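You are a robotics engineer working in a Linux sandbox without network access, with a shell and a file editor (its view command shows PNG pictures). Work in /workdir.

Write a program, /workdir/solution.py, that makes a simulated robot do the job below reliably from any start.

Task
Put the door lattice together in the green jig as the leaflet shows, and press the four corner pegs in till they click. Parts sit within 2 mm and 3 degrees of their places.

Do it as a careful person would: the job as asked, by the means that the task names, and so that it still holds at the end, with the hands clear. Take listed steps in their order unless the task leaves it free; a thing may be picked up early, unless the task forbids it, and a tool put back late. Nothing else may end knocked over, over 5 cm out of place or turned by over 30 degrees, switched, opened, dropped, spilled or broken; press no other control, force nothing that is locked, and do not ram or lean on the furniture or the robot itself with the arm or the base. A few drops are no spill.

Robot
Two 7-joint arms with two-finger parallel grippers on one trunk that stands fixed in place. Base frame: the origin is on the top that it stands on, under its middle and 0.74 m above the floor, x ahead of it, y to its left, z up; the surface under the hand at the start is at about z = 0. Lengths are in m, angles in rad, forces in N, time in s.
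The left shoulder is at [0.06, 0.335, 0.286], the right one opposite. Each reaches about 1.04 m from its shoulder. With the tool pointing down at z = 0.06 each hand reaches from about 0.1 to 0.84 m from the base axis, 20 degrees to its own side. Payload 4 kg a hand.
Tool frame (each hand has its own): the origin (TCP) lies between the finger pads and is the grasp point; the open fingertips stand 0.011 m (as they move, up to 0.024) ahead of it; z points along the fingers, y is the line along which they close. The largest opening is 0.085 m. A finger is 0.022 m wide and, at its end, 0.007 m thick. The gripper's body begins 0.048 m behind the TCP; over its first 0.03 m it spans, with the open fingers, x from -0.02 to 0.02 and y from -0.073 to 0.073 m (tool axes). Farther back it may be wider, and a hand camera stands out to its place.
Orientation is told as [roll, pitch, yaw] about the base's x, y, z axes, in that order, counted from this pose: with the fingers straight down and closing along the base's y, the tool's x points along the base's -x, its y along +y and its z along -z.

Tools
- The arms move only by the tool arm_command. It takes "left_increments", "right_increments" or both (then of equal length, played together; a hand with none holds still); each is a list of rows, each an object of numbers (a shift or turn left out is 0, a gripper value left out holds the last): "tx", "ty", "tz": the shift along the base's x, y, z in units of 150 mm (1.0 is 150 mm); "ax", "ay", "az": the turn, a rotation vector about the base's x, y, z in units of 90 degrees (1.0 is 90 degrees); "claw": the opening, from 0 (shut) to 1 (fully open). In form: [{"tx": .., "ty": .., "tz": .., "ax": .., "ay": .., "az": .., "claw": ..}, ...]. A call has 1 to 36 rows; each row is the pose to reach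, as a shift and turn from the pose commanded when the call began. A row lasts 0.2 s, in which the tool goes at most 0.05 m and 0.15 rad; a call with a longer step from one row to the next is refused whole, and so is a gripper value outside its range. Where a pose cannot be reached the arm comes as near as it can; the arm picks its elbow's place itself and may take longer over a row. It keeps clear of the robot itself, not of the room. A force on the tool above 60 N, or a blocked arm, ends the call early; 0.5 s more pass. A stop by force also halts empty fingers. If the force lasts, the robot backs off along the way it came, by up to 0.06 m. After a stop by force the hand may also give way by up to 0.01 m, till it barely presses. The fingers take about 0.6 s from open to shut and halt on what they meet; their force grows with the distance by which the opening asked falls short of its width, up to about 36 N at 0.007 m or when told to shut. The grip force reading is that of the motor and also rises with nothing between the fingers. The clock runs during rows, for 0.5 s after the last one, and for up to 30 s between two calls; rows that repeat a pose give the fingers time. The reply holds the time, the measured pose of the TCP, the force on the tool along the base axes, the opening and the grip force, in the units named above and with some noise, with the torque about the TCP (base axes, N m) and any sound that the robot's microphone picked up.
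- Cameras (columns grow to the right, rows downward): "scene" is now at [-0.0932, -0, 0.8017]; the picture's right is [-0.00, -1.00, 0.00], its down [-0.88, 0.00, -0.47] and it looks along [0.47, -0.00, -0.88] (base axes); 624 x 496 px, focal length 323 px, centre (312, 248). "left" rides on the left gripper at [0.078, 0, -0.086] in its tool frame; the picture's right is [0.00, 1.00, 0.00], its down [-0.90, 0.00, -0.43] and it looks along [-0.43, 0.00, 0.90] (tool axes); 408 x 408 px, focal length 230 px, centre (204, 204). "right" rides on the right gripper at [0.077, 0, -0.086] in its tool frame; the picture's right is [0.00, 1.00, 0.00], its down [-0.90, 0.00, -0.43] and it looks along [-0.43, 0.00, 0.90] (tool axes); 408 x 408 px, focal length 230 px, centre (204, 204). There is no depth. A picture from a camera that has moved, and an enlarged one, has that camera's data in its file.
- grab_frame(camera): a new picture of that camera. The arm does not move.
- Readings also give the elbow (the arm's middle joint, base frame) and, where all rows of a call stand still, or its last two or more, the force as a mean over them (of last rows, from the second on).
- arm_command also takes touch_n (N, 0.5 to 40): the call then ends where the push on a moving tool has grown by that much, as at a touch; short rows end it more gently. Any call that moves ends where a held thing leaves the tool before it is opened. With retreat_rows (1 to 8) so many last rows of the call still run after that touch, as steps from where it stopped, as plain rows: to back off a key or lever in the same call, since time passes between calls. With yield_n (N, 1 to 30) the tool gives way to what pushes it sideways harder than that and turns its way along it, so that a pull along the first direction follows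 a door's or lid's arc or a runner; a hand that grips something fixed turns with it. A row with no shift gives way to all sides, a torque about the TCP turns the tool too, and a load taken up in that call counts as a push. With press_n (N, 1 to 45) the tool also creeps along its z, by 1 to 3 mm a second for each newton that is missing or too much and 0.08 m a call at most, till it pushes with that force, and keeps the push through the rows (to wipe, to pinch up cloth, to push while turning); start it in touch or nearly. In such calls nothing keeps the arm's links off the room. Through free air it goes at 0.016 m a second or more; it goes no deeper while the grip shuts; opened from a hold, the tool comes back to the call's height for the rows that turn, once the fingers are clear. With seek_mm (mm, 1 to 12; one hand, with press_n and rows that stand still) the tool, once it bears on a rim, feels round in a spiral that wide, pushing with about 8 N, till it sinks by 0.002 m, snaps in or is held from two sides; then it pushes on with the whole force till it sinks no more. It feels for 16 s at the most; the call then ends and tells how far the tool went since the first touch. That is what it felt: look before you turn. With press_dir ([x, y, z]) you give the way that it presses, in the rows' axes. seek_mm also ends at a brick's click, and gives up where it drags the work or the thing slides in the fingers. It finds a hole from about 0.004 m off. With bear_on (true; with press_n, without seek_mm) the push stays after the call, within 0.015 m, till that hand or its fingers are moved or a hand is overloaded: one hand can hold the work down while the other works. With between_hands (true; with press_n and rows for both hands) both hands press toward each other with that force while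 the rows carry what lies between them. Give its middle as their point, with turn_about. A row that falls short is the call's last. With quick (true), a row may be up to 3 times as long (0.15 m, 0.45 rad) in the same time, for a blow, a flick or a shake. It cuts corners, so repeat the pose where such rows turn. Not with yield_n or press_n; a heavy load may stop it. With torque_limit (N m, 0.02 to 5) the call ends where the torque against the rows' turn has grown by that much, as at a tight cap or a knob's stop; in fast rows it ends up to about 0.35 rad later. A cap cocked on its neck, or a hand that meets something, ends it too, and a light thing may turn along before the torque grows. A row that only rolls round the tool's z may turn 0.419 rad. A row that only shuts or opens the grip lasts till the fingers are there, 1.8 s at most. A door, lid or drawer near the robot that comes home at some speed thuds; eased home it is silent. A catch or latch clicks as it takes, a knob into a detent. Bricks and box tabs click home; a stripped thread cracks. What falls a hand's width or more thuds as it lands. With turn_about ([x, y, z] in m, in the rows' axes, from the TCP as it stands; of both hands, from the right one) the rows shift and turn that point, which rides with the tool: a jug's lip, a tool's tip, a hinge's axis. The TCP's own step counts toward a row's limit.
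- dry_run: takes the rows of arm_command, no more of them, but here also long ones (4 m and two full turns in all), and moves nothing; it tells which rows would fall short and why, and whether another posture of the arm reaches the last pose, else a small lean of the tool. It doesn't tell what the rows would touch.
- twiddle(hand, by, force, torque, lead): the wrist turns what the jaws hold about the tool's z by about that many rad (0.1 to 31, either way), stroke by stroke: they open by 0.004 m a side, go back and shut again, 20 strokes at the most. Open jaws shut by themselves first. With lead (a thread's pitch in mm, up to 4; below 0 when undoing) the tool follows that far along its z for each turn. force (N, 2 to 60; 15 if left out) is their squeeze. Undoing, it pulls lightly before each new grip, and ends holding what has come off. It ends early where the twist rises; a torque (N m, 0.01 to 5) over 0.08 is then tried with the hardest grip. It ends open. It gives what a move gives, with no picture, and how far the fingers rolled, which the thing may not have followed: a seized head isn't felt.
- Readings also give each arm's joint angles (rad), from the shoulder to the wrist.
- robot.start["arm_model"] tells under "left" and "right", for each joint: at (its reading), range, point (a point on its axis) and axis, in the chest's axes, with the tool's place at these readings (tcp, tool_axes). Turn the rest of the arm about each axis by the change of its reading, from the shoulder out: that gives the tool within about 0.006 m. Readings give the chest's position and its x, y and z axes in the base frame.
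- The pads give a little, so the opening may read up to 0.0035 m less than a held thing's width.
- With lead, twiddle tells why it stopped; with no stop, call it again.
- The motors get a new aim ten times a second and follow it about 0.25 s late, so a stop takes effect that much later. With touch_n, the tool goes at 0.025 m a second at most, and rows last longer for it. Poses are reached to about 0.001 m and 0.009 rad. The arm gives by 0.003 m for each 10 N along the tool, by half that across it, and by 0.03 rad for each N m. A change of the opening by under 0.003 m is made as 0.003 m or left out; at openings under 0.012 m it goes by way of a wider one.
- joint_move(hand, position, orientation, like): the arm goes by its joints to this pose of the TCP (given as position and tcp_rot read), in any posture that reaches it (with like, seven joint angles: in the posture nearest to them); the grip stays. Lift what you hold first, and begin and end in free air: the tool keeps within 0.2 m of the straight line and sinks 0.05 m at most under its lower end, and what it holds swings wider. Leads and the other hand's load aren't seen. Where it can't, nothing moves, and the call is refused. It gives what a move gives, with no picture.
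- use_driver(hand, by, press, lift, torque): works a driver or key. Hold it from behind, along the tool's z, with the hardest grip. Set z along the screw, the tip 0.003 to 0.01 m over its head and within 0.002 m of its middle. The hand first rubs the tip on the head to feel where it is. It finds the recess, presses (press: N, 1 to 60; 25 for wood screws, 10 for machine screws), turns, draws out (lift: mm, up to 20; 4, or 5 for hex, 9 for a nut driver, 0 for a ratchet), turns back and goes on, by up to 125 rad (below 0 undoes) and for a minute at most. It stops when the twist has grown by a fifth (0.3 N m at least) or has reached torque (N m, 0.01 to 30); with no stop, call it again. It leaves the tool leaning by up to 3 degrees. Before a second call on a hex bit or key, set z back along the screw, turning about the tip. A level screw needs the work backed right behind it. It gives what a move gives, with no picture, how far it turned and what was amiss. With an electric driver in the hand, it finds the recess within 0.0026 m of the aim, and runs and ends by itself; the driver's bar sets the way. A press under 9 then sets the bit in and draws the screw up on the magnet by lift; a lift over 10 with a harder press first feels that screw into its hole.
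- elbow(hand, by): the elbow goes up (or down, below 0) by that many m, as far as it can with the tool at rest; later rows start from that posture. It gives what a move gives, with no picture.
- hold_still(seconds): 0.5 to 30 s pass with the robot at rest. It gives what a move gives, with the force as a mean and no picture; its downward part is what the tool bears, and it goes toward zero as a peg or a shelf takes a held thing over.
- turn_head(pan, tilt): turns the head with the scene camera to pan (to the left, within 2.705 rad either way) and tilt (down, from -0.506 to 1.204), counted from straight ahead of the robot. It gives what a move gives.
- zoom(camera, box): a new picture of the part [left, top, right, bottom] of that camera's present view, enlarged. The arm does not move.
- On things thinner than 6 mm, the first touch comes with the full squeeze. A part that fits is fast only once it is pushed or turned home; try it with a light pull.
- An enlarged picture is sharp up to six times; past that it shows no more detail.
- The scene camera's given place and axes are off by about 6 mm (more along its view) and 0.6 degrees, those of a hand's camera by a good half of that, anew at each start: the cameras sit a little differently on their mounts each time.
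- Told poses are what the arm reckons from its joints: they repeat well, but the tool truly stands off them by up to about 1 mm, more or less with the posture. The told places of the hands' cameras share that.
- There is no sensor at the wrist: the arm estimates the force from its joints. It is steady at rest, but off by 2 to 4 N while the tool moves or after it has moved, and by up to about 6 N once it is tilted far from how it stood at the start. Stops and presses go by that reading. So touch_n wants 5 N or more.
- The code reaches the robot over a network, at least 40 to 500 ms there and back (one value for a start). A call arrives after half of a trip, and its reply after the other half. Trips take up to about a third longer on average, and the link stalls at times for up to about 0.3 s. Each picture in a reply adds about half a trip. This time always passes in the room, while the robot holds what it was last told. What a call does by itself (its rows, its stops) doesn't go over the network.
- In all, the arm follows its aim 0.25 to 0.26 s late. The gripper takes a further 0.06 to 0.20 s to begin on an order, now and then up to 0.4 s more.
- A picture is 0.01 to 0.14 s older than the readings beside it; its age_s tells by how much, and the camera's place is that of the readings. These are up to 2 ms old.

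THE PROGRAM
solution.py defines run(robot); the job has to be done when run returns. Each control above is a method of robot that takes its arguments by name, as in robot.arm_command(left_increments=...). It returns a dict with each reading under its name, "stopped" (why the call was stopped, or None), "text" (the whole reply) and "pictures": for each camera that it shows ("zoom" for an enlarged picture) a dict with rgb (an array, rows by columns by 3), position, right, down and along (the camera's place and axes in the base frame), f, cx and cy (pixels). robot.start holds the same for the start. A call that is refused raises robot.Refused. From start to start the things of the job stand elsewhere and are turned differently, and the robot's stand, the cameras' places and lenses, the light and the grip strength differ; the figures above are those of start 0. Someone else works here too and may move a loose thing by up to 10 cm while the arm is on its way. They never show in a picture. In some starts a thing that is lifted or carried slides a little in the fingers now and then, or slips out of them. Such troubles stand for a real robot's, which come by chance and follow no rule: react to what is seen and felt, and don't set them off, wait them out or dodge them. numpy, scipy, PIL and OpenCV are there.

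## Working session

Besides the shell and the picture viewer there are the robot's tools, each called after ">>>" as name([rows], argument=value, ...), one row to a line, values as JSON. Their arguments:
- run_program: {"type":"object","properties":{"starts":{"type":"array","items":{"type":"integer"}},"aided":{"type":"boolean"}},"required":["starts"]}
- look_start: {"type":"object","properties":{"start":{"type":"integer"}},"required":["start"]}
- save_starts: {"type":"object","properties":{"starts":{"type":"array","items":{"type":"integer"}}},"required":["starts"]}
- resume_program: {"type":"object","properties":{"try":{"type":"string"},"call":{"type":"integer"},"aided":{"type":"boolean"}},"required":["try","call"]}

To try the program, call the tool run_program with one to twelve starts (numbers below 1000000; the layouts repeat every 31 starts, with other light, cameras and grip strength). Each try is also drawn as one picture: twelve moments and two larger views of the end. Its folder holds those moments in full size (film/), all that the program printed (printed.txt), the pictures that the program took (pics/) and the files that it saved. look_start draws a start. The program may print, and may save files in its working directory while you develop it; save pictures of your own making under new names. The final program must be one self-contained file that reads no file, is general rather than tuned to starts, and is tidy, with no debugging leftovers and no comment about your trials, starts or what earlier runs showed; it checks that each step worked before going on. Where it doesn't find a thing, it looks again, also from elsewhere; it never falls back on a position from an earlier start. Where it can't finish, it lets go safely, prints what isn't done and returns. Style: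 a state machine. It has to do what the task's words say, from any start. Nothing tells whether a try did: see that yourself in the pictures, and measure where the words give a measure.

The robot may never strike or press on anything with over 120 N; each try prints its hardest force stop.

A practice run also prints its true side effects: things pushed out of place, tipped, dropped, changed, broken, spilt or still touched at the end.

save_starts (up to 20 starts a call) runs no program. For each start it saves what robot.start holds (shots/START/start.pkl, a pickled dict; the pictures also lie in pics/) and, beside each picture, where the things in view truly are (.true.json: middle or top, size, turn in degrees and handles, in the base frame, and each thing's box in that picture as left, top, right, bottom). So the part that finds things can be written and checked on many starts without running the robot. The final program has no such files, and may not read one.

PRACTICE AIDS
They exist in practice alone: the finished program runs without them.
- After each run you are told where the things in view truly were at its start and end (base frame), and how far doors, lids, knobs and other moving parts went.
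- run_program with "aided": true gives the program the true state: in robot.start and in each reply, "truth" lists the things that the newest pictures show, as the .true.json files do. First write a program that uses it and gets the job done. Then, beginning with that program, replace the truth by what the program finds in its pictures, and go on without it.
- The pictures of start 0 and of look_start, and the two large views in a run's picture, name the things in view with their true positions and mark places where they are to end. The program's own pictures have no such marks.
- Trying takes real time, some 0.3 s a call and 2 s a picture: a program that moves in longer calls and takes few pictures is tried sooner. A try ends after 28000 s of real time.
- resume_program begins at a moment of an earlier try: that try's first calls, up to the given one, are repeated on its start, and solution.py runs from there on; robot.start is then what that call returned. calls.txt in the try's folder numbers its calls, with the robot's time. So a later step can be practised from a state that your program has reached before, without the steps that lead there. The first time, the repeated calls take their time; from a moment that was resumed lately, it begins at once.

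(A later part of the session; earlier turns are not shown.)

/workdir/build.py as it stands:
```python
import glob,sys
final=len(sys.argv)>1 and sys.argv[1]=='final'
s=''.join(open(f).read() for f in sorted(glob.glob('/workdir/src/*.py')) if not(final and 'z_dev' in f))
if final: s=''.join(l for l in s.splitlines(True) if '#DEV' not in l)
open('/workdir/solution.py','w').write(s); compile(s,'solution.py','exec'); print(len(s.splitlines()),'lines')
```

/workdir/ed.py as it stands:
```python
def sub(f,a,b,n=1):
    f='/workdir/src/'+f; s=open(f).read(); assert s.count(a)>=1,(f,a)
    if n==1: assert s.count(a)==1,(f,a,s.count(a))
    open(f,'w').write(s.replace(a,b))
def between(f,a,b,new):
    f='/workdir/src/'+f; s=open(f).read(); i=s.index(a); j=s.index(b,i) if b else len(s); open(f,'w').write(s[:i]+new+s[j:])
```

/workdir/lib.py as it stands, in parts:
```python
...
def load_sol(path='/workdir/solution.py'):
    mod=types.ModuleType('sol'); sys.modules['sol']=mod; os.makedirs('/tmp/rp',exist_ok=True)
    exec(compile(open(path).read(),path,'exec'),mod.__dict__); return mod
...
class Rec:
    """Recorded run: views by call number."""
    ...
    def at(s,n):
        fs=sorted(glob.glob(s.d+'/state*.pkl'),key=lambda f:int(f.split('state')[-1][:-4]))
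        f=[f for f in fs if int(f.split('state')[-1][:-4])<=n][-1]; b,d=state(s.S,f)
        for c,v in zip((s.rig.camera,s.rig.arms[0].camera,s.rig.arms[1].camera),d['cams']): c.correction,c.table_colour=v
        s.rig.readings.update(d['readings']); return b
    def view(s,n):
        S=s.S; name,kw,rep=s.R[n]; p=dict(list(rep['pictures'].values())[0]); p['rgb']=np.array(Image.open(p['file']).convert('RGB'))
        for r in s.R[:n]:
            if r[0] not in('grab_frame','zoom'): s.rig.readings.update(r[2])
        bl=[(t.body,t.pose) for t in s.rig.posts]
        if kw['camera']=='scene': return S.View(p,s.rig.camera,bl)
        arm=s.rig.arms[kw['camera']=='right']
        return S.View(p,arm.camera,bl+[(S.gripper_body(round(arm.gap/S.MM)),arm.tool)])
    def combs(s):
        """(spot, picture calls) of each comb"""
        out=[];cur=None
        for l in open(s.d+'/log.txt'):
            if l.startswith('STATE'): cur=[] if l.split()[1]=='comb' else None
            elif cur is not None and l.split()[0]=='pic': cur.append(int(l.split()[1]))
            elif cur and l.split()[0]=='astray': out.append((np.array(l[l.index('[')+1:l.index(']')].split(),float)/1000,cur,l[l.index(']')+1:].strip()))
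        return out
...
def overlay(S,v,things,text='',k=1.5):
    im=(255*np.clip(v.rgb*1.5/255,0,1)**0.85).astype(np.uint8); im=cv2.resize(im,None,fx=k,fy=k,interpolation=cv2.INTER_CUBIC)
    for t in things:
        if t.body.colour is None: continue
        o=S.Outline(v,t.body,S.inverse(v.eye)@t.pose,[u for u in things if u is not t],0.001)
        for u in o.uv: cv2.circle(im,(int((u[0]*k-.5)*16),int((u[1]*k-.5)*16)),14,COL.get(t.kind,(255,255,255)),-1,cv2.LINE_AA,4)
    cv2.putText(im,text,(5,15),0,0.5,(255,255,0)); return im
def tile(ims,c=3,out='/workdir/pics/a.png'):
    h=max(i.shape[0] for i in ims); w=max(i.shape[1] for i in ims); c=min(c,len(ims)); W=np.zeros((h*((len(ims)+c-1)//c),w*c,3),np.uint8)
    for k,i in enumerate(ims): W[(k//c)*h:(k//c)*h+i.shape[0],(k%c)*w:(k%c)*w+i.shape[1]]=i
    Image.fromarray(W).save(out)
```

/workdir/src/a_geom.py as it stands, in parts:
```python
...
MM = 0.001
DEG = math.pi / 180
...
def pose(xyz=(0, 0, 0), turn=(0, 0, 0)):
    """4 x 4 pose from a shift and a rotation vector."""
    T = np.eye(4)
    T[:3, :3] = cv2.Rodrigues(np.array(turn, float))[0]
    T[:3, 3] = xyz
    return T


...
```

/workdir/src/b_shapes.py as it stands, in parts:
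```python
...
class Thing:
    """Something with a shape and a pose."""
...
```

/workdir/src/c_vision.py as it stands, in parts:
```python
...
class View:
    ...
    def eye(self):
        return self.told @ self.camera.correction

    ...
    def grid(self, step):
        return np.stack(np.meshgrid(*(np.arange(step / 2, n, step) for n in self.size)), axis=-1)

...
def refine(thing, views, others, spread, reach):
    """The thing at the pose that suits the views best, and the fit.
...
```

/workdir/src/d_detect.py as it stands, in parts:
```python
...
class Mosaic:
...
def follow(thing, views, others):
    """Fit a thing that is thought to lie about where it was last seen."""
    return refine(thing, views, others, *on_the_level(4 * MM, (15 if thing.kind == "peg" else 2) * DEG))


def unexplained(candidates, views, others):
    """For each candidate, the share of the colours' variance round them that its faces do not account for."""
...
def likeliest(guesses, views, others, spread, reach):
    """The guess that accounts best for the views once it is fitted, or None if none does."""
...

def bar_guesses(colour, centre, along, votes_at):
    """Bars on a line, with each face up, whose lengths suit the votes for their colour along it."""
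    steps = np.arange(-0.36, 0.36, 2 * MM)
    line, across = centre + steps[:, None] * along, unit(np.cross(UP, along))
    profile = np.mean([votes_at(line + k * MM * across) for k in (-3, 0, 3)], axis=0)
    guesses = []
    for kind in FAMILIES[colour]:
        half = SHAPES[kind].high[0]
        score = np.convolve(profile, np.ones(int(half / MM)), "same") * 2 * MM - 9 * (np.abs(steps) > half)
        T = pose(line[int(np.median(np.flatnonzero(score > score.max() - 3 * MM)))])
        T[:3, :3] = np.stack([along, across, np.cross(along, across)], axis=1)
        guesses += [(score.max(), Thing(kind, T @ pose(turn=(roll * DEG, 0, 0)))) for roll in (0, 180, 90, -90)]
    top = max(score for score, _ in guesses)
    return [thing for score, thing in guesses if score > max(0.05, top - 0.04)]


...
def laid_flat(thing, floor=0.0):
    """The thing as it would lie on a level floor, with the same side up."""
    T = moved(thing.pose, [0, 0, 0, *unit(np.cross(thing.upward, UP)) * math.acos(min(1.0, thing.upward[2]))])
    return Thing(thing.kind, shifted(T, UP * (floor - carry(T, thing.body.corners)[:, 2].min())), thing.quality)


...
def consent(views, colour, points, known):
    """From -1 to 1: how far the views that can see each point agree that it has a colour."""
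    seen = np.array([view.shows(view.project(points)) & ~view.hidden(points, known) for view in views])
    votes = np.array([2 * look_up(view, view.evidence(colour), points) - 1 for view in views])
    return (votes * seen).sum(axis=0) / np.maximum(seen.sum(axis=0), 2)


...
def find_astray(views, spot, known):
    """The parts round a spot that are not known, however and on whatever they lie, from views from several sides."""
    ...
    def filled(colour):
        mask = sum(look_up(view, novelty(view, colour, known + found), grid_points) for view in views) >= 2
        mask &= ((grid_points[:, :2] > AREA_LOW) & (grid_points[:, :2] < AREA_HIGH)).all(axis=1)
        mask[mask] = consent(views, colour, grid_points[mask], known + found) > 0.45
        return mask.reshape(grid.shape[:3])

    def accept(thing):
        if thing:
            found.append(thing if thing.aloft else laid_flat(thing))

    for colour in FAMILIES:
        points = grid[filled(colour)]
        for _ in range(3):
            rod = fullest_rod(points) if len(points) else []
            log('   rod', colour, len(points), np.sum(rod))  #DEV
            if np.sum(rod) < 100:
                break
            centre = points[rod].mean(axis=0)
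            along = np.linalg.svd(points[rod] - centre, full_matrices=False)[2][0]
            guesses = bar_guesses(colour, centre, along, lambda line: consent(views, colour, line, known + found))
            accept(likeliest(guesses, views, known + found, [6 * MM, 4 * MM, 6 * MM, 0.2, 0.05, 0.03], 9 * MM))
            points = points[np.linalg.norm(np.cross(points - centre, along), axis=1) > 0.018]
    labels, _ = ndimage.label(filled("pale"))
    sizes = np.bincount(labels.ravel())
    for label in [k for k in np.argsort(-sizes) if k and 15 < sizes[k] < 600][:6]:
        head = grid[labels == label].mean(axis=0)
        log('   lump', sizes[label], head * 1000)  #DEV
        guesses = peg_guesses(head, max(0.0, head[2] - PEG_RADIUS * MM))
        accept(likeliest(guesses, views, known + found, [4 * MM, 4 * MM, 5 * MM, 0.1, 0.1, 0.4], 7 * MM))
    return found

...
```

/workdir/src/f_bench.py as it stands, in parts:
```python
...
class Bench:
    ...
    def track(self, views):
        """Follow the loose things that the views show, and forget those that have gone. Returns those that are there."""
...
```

```bash
cd /workdir && python3 - <<'E'
from ed import *
sub('d_detect.py','''def bar_guesses(colour, centre, along, votes_at):
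    """Bars on a line, with each face up, whose lengths suit the votes for their colour along it."""''','''def bar_guesses(colour, centre, along, votes_at, rolls=4):
    """Bars on a line, rolled in so many ways, whose lengths suit the votes for their colour along it."""''')
sub('d_detect.py','''T @ pose(turn=(roll * DEG, 0, 0)))) for roll in (0, 180, 90, -90)]''','''T @ pose(turn=(k * 2 * math.pi / rolls, 0, 0)))) for k in range(rolls)]''')
sub('d_detect.py','''            guesses = bar_guesses(colour, centre, along, lambda line: consent(views, colour, line, known + found))
            accept(likeliest(guesses, views, known + found, [6 * MM, 4 * MM, 6 * MM, 0.2, 0.05, 0.03], 9 * MM))
            points = points[np.linalg.norm(np.cross(points - centre, along), axis=1) > 0.018]
''','''            guesses = bar_guesses(colour, centre, along, lambda line: consent(views, colour, line, known + found), 12)
            if accept(likeliest(guesses, views, known + found, [6 * MM, 4 * MM, 6 * MM, 0.2, 0.05, 0.03], 9 * MM)):
                points = grid[filled(colour)]
            points = points[np.linalg.norm(np.cross(points - centre, along), axis=1) > 0.018]
''')
sub('d_detect.py','''        if thing:
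            found.append(thing if thing.aloft else laid_flat(thing))
''','''        good = thing is not None and thing.quality > 0.62
        if good:
            found.append(thing if thing.aloft else laid_flat(thing))
        return good
''')
E
python3 build.py; cat > t6.py <<'E'
from lib import *
import time
S=load_sol(); S.log=lambda *a: print(*a) if 'likeliest' in a[0] else None
for d in sys.argv[1:]:
    r=Rec(S,d)
    for spot,calls,was in r.combs():
        if not was[1:].strip(): continue
        b=r.at(calls[0]); views=[r.view(n) for n in calls]; t=time.time()
        b.loose=[x for x in b.loose]; b.track(views); b.loose=[x for x in b.loose]
        f=S.find_astray(views,spot,b.everything); print(d[5:],calls[0],'WAS',was,'NOW',*map(S.desc,f),'%.0fs'%(time.time()-t),flush=True)
E
python3 t6.py runs/011_start5 > o1.txt 2>&1 & python3 t6.py runs/011_start4 runs/011_start3 > o2.txt 2>&1; wait; cat o1.txt o2.txt | cut -c1-200
```

```text
2108 lines
   likeliest railD(422,93,22 q1.00) -0.15 railD(422,93,22 q0.99) -0.15 railD(422,93,22 q0.89) -0.10 railS(422,93,22 q0.77) 0.07
011_start5 42 WAS 4 railD(422,93,22 q1.00) NOW railD(422,93,22 q1.00) 6s
   likeliest railS(383,260,10 q0.93) -0.10 railU(383,260,10 q0.79) 0.05 railD(383,260,11 q0.78) 0.14 darkS(383,260,14 q0.75) 0.16
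011_start5 104 WAS 4 railS(383,260,10 q0.93) darkD(386,256,28 q0.59) NOW railS(383,260,10 q0.93) 6s
   likeliest railS(400,-37,22 q0.97) 0.02 railU(400,-38,22 q0.78) 0.19 railD(400,-38,22 q0.77) 0.21 darkS(400,-37,26 q0.76) 0.22
011_start5 138 WAS 4 railS(400,-37,22 q0.97) NOW railS(400,-37,22 q0.97) 8s
   likeliest paleU(377,91,39 q0.99) 0.13 paleU(377,91,39 q1.00) 0.13 paleD(377,91,39 q0.82) 0.31 paleD(377,91,40 q0.80) 0.32
011_start5 286 WAS 4 paleU(377,91,39 q0.99) NOW paleU(377,91,39 q0.99) 4s
   likeliest paleU(340,-143,10 q0.81) -0.01 paleU(340,-142,10 q0.78) 0.06 paleU(339,-145,10 q0.71) 0.10 paleD(340,-142,10 q0.73) 0.25
011_start5 323 WAS 4 paleU(340,-143,9 q0.81) NOW paleU(340,-143,9 q0.81) 4s
   likeliest paleS(358,-24,34 q0.97) 0.11 paleS(358,-24,34 q0.97) 0.11 paleS(358,-24,35 q0.84) 0.27 paleS(358,-24,33 q0.87) 0.29
011_start5 340 WAS 4 paleS(358,-24,35 q0.84) NOW paleS(358,-24,34 q0.97) 5s
   likeliest railD(410,157,24 q0.89) 0.04 railD(411,157,25 q0.84) 0.12 railU(410,157,23 q0.74) 0.17 railS(411,156,24 q0.76) 0.19
011_start4 43 WAS 4 railD(410,157,24 q0.89) NOW railD(410,157,24 q0.89) 7s
011_start4 94 WAS 4 railD(372,324,9 q0.96) NOW 2s
   likeliest railD(375,231,10 q0.83) 0.01 railD(375,230,10 q0.78) 0.08 railU(375,231,10 q0.78) 0.12 railS(375,231,10 q0.70) 0.13
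011_start4 137 WAS 4 railD(375,231,9 q0.84) stileD(370,232,27 q0.58) NOW railD(375,231,9 q0.83) 6s
   likeliest darkS(384,172,19 q0.97) 0.01 darkS(384,172,19 q0.97) 0.01 darkS(384,172,19 q0.98) 0.03 railS(384,172,14 q0.87) 0.10
011_start4 248 WAS 4 darkS(384,172,19 q0.96) NOW darkS(384,172,19 q0.97) 7s
011_start4 348 WAS 4 stileU(517,58,9 q0.96) NOW 2s
011_start4 437 WAS 4 paleU(329,-327,9 q0.80) NOW 3s
   likeliest pegD(349,-160,11 q0.93) 0.15 pegS(353,-156,7 q0.67) 0.37 pegS(354,-160,7 q0.66) 0.38 pegS(351,-155,8 q0.65) 0.39
011_start4 633 WAS 4 pegD(349,-160,11 q0.93) NOW pegD(349,-160,11 q0.93) 1s
011_start3 159 WAS 4 paleU(394,-346,9 q0.90) NOW 2s
   likeliest paleS(348,-138,7 q0.84) -0.07 paleS(349,-139,6 q0.84) -0.00 paleD(349,-139,10 q0.64) 0.26 paleS(349,-139,9 q0.57) 0.32
011_start3 201 WAS 4 paleS(348,-138,6 q0.84) NOW paleS(348,-138,6 q0.84) 3s
   likeliest paleS(437,256,7 q0.76) -0.05 paleD(436,257,10 q0.70) 0.21 paleD(436,257,10 q0.69) 0.21 paleU(437,255,8 q0.69) 0.27
011_start3 271 WAS 4 paleS(437,256,6 q0.76) NOW paleS(437,256,6 q0.76) 2s
   likeliest paleS(404,-181,7 q0.66) 0.06 paleD(403,-180,9 q0.71) 0.21 paleD(403,-180,9 q0.70) 0.22 paleU(404,-182,9 q0.70) 0.32
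011_start3 300 WAS 4 paleS(404,-181,6 q0.66) NOW paleS(404,-181,6 q0.66) 2s
   likeliest paleU(353,-33,40 q0.98) 0.16 paleU(353,-33,43 q0.71) 0.34 paleD(353,-33,40 q0.74) 0.37 paleD(353,-33,43 q0.66) 0.40
011_start3 341 WAS 4 paleU(353,-33,40 q0.98) NOW paleU(353,-33,40 q0.98) 2s
   likeliest darkD(400,69,39 q0.94) 0.38 darkU(400,68,40 q0.83) 0.48 darkD(400,69,41 q0.62) 0.55 darkD(402,69,41 q0.65) 0.57
011_start3 382 WAS 4 darkD(400,69,39 q0.94) NOW darkD(400,69,39 q0.94) 3s
```

```bash
cd /workdir && cat > t7.py <<'E'
from lib import *
S=load_sol(); S.log=lambda *a:None
r=Rec(S,'runs/011_start5'); spot,calls,was=r.combs()[-1]
b=r.at(calls[0]); views=[r.view(n) for n in calls]; b.track(views); f=S.find_astray(views,spot,b.everything)
print(f[0].pose.round(3))
v=r.view(411); g,res=S.follow(f[0],[v],b.everything); print(res)
ims=[overlay(S,x,f,'') for x in views[:2]]+[overlay(S,v,[g])]
r=Rec(S,'runs/011_start3'); spot,calls,was=[c for c in r.combs() if c[1][0]==300][0]
b=r.at(calls[0]); views=[r.view(n) for n in calls]; b.track(views); f=S.find_astray(views,spot,b.everything)
tile(ims+[overlay(S,x,f,'') for x in views[:3]])
E
python3 t7.py
```

```text
[[ 1.    0.   -0.01  0.36]
 [-0.01  0.51 -0.86 -0.02]
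 [ 0.    0.86  0.51  0.03]
 [ 0.    0.    0.    1.  ]]
Fit(values=array([ 0.,  0.,  0., -0., -0.,  0.]), doubt=array([0., 0., 0., 0., 0., 0.]), support=np.float64(0.4489795918367347), count=147)
```

View /workdir/pics/a.png

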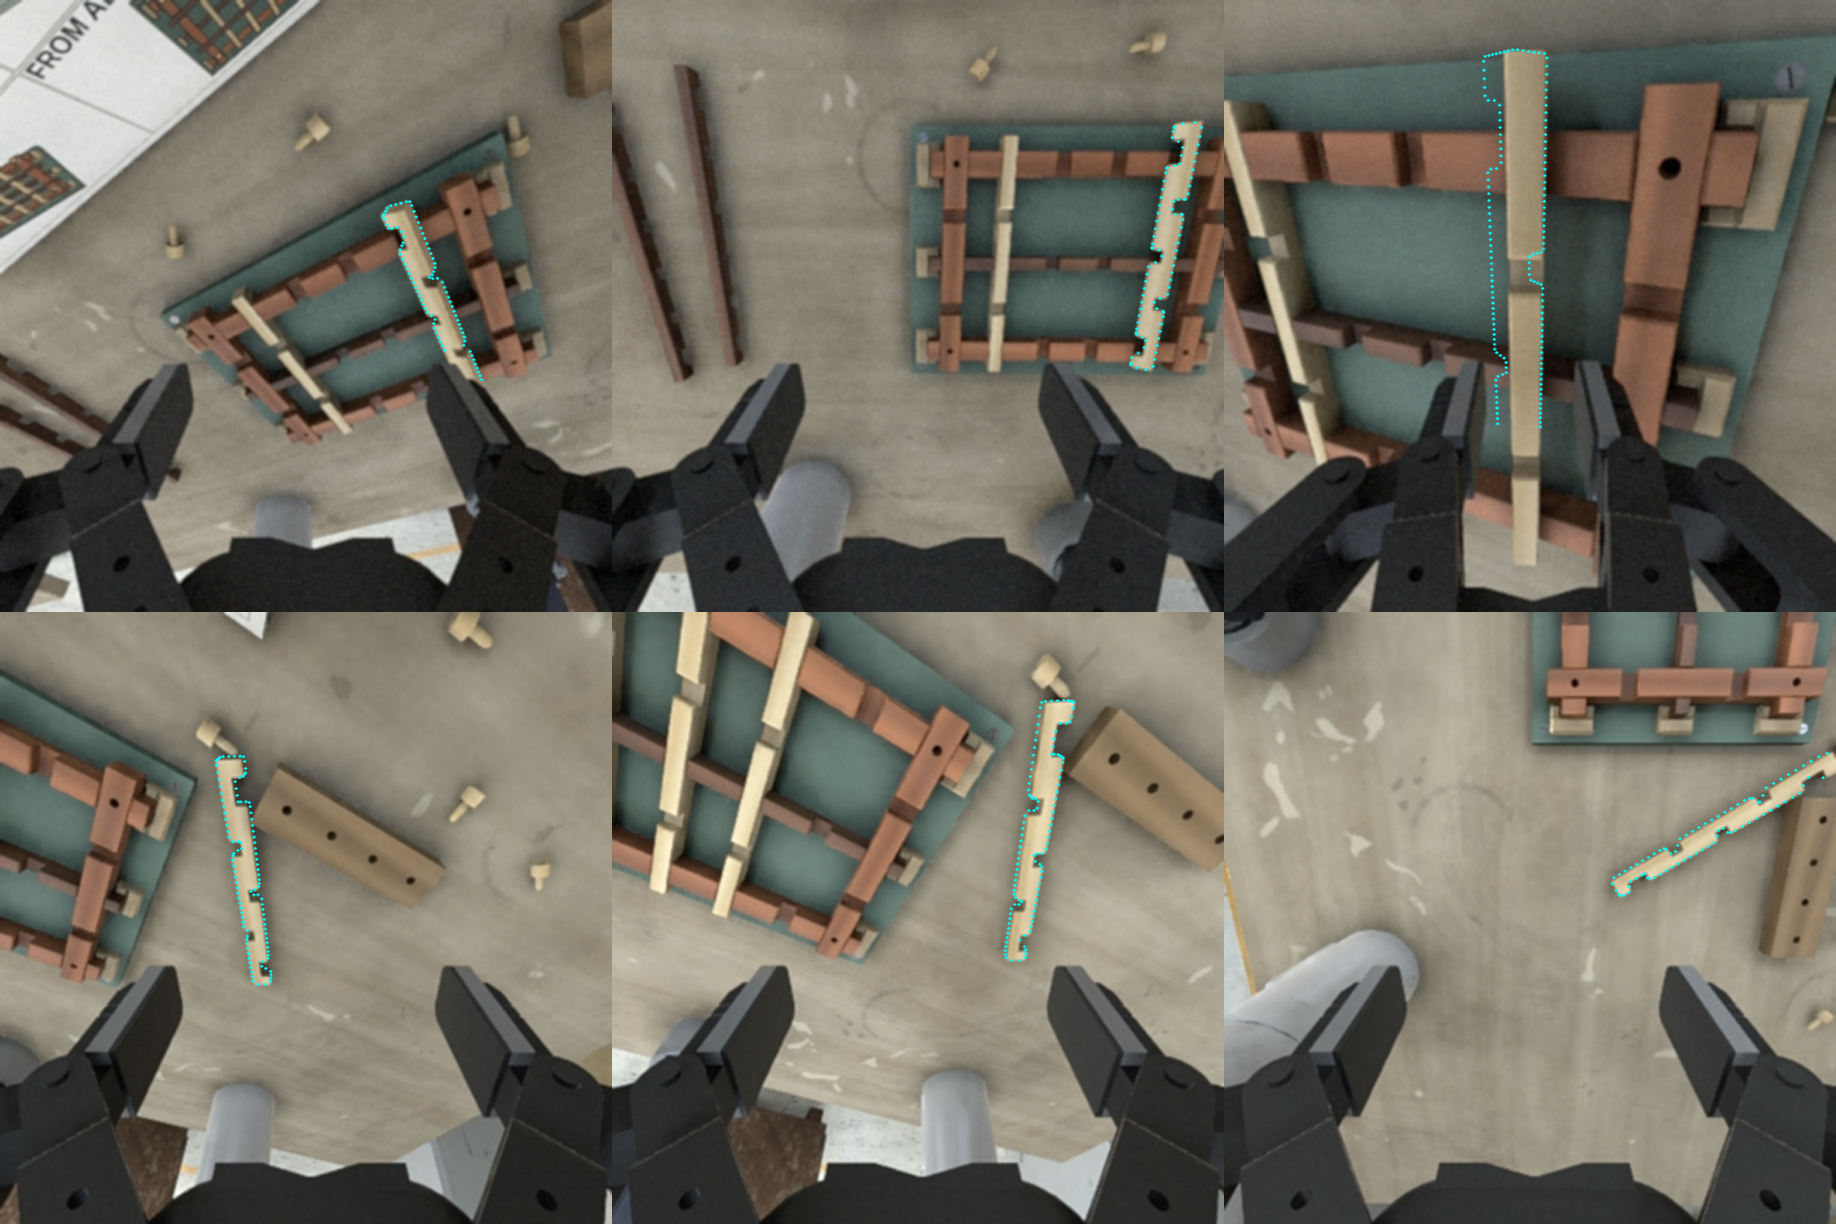

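```bash
cd /workdir && cat > t7.py <<'E'
from lib import *
S=load_sol(); S.log=lambda *a:None; np.set_printoptions(precision=3,suppress=True)
r=Rec(S,'runs/011_start5'); spot,calls,was=r.combs()[-1]
b=r.at(calls[0]); views=[r.view(n) for n in calls]; b.track(views); f=S.find_astray(views,spot,b.everything)
for v in views: print(v.eye[:3,3])
v=r.view(411); ims=[overlay(S,x,f,'') for x in views[2:]]+[overlay(S,v,f)]
for roll in (-10,-20,-30,-40,-50):
    t=S.Thing('pale',f[0].pose@S.pose(turn=(roll*S.DEG,0,0)))
    g,res=S.refine(t,views,b.everything,[6e-3,4e-3,6e-3,.2,.05,.03],9e-3); print(roll,g.middle,np.degrees(np.arctan2(g.pose[2,1],g.pose[2,2])),g.quality,S.unexplained([g,f[0]],views,b.everything),S.follow(g,[v],b.everything)[1].support)
    if roll==-40: ims+=[overlay(S,x,[g],'') for x in (views[2],views[3],v)]
tile(ims)
E
python3 t7.py
```

```text
[ 0.576 -0.014  0.271]
[0.398 0.198 0.353]
[0.224 0.01  0.353]
[ 0.423 -0.175  0.271]
-10 [ 0.358 -0.024  0.034] 59.52118898170687 0.9712793733681462 [0.46 0.46] 0.4557823129251701
-20 [ 0.358 -0.024  0.034] 59.4124580322321 0.968503937007874 [0.46 0.46] 0.4557823129251701
-30 [ 0.358 -0.024  0.034] 59.28731737395858 0.9710526315789474 [0.46 0.46] 0.4489795918367347
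-40 [ 0.358 -0.026  0.033] 20.27004171715291 0.6480446927374302 [0.667 0.465] 0.9632352941176471
-50 [ 0.358 -0.025  0.034] 3.308866312807596 0.5214899713467048 [0.656 0.464] 0.5
```

View /workdir/pics/a.png

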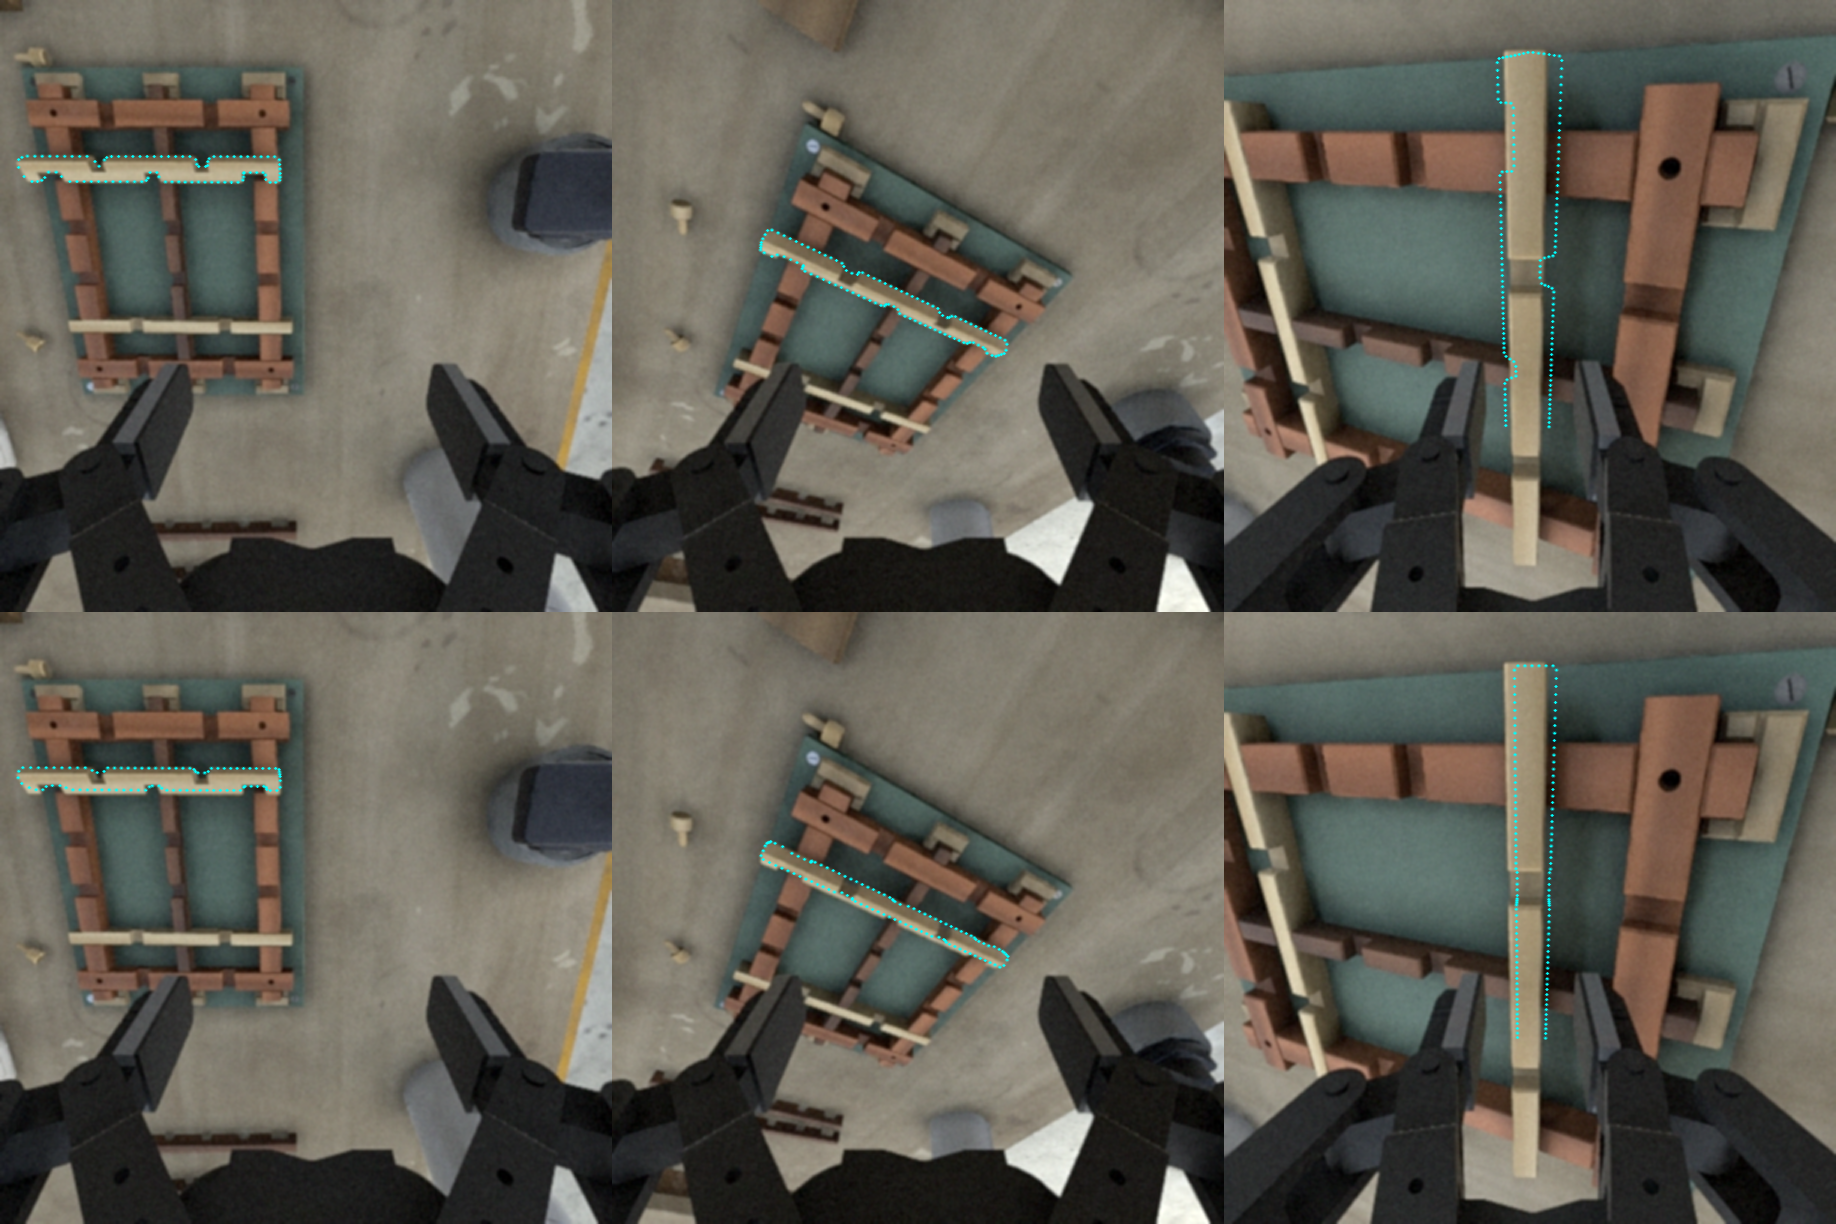

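```bash
cd /workdir && sed -n 545,575p runs/011_start5/log.txt | cut -c1-200; grep -h -B12 -A3 "pre .* 0\.[0-5][0-9] " runs/011_start[346]/log.txt | grep "errand\|pre " | cut -c1-200 | head -40
```

```text
   astray [353.42  54.93  83.29] 4 paleS(358,-24,35 q0.84)
STATE choose t 881 tries 3
   saved 346
   errand left paleS(358,-24,35 q0.84) lay_down None cost 0.30 open 30 [-0.37 -0.11 21.4 ] [18.    0.   20.61]
STATE take t 881 tries 3
   travel left [376.06 -42.78  81.68] [-0.37 -0.11 21.4 ] 26 miss 0.7 None
   pic 348 zoom
   pre [ 0.12 -0.18  0.   -0.    0.    1.02] [0.25 0.11 0.   0.   0.   1.96] 0.81 161
   down 0.3569862358424464 0.41777983650704953 [-0.5, 1.3, -1.6]
   grip 12.0 39.8 [-0.1, -0.2, -1.5]
STATE approach t 903 tries 3
   travel left [312.19  76.29 232.25] [ -0.37 -10.    -0.  ] 7 miss 0.8 None
   pic 356 grab_frame
   seen paleS(358,-25,35 q0.91) pegS(536,2,7 q0.75) pegS(523,144,7 q0.87) pegS(462,-117,7 q1.00)
STATE choose t 906 tries 4
   saved 356
   errand left paleS(358,-25,35 q0.91) lay_down None cost 0.33 open 30 [179.77   0.11 -21.4 ] [-12.     0.    20.61]
STATE take t 906 tries 4
   travel left [369.97 -43.28  81.66] [179.77   0.11 -21.4 ] 36 miss 0.7 None
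   pic 359 zoom
   pre [ 1.33  3.89  0.   -0.   -0.    0.57] [0.15 0.16 0.   0.   0.   2.21] 0.39 173
STATE approach t 920 tries 4
   travel left [334.71  75.12 235.53] [179.77  10.     0.  ] 8 miss 0.6 None
   pic 361 grab_frame
   seen paleS(359,-25,35 q0.86) pegS(536,2,7 q0.83) pegS(521,144,7 q1.00) pegS(462,-118,7 q1.00)
STATE choose t 923 tries 5
   saved 361
   errand left paleS(359,-25,35 q0.86) lay_down None cost 0.33 open 30 [179.83   0.11 -21.4 ] [-12.     0.    20.61]
STATE take t 923 tries 5
   travel left [370.4  -43.78  81.66] [179.83   0.11 -21.4 ] 8 miss 0.8 None
   pic 363 zoom
   errand left railU(350,266,9 q0.99) carry [  0. -88.  21.] cost 0.70 open 32 [-179.77    0.     -0.  ] [-42.     0.    20.44]
   errand left railU(351,266,9 q0.91) carry [  0. -88.  21.] cost 0.70 open 32 [-179.78   -0.      0.  ] [-42.     0.    20.44]
   pre [ 0.3   0.53  0.   -0.   -0.    0.9 ] [0.1  0.16 0.   0.   0.   1.64] 1.00 131
   errand left railU(359,318,9 q0.86) carry [ 0. 88. 21.] cost 1.03 open 28 [179.78   0.     0.  ] [-42.    -0.    20.44]
   errand left railU(359,318,9 q0.89) carry [ 0. 88. 21.] cost 1.03 open 28 [179.68  -0.     0.  ] [-42.     0.    20.44]
   pre [ 0.48  0.29  0.   -0.   -0.    0.44] [0.11 0.16 0.   0.   0.   1.67] 0.98 131
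   errand left darkU(315,353,9 q0.90) carry [ 0.  0. 21.] cost 1.01 open 24 [179.8 -15.    0. ] [-45.59   0.    35.66]
   errand left darkU(318,353,9 q0.99) carry [ 0.  0. 21.] cost 1.01 open 24 [179.77 -15.     0.  ] [-45.59   0.    35.66]
   pre [-0.14  0.23 -0.   -0.   -0.    1.55] [0.11 0.14 0.   0.   0.   1.33] 0.98 148
   errand left stileU(322,-155,9 q0.97) carry [118.   0.  21.] cost 0.38 open 32 [-178.5    0.     0. ] [-30.     0.    20.44]
   errand left stileU(323,-155,9 q0.98) carry [118.   0.  21.] cost 0.38 open 32 [-178.43   -0.      0.  ] [-30.    -0.    20.44]
   pre [ 0.77  0.78  0.   -0.   -0.   -0.6 ] [0.09 0.11 0.   0.   0.   1.57] 1.00 139
   errand left stileU(325,-205,9 q0.99) carry [-118.    0.   21.] cost 0.37 open 32 [179.03   0.     0.  ] [-30.    -0.    20.44]
   errand left stileU(325,-205,9 q0.99) carry [-118.    0.   21.] cost 0.37 open 32 [179.01  -0.     0.  ] [-30.     0.    20.44]
   pre [ 0.83  0.51  0.   -0.   -0.   -0.17] [0.1  0.11 0.   0.   0.   1.64] 1.00 139
   errand right paleU(394,-345,9 q0.97) carry [72.  0. 21.] cost 0.35 open 24 [-178.93    0.      0.  ] [-24.    -0.    20.64]
   errand right paleU(394,-346,9 q0.96) carry [72.  0. 21.] cost 0.35 open 24 [-178.94   -0.      0.  ] [-24.     0.    20.64]
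   pre [ 0.29  0.33  0.    0.   -0.   -0.28] [0.14 0.12 0.   0.   0.   1.7 ] 1.00 126
   errand right paleU(394,-346,9 q0.90) carry [72.  0. 21.] cost 0.35 open 24 [-178.91    0.      0.  ] [-24.     0.    20.64]
   pre [ 0.95 -0.19  0.   -0.   -0.    0.53] [0.14 0.12 0.   0.   0.   1.77] 1.00 124
   errand left paleU(288,-252,9 q0.87) carry [24.  0. 21.] cost 0.57 open 24 [177.43  -0.     0.  ] [-24.     0.    20.64]
   errand left paleU(287,-252,9 q0.99) carry [24.  0. 21.] cost 0.57 open 24 [177.47  -0.     0.  ] [-24.    -0.    20.64]
   pre [-1.39 -0.46  0.   -0.    0.   -0.42] [0.15 0.13 0.   0.   0.   1.84] 1.00 124
   errand right paleU(263,-288,9 q1.00) carry [24.  0. 21.] cost 0.65 open 24 [-179.36  -15.      0.  ] [-22.41   0.    29.45]
   errand right paleU(263,-288,9 q0.96) carry [24.  0. 21.] cost 0.65 open 24 [-179.39  -15.      0.  ] [-22.41   0.    29.45]
   pre [ 0.24  0.01  0.   -0.   -0.   -2.16] [0.11 0.09 0.   0.   0.   1.17] 1.00 175
   errand right paleU(223,-507,9 q0.86) carry [-24.   0.  21.] cost 0.65 open 24 [150.81 -15.     0.  ] [-22.41   0.    29.45]
   errand right paleU(223,-505,9 q0.94) carry [-24.   0.  21.] cost 0.65 open 24 [150.86 -15.    -0.  ] [-22.41   0.    29.45]
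   pre [-0.94  0.84  0.    0.    0.    0.4 ] [0.11 0.09 0.   0.   0.   1.1 ] 0.99 179
   errand left paleS(348,-138,6 q0.66) hand_over None cost 0.23 open 30 [-173.62    0.      0.  ] [ 6.    0.   20.61]
   errand left paleS(348,-138,6 q0.65) hand_over None cost 0.23 open 30 [-173.58    0.     -0.  ] [ 6.   -0.   20.61]
   pre [ 0.46  0.32  0.    0.   -0.    0.13] [0.19 0.09 0.   0.   0.   1.56] 1.00 154
   errand left paleS(437,256,6 q0.76) hand_over None cost 0.13 open 30 [177.74   0.    -0.  ] [-6.   -0.   20.61]
   pre [ 0.32  0.82  0.    0.   -0.    1.05] [0.11 0.1  0.   0.   0.   1.49] 0.98 166
   errand left paleS(404,-181,6 q0.66) hand_over None cost 0.06 open 30 [31.84  0.   -0.  ] [ 6.   -0.   20.61]
   pre [ 0.72 -0.14  0.   -0.    0.    0.68] [0.2  0.08 0.   0.   0.   1.45] 0.97 153
   errand right paleU(370,-280,9 q1.00) carry [-72.   0.  21.] cost 0.68 open 24 [-90. -15.  -0.] [-22.41  -0.    29.45]
   errand right paleU(371,-280,9 q0.97) carry [-72.   0.  21.] cost 0.67 open 24 [-89.6  -0.    0. ] [-24.     0.    20.64]
   pre [ 0.05  0.46  0.   -0.   -0.   -3.95] [0.16 0.11 0.   0.   0.   1.64] 1.00 124
   errand left paleU(353,-33,40 q0.98) carry [-72.   0.  21.] cost 0.12 open 24 [-176.62   -0.11   -1.43] [-24.     0.    20.64]
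```

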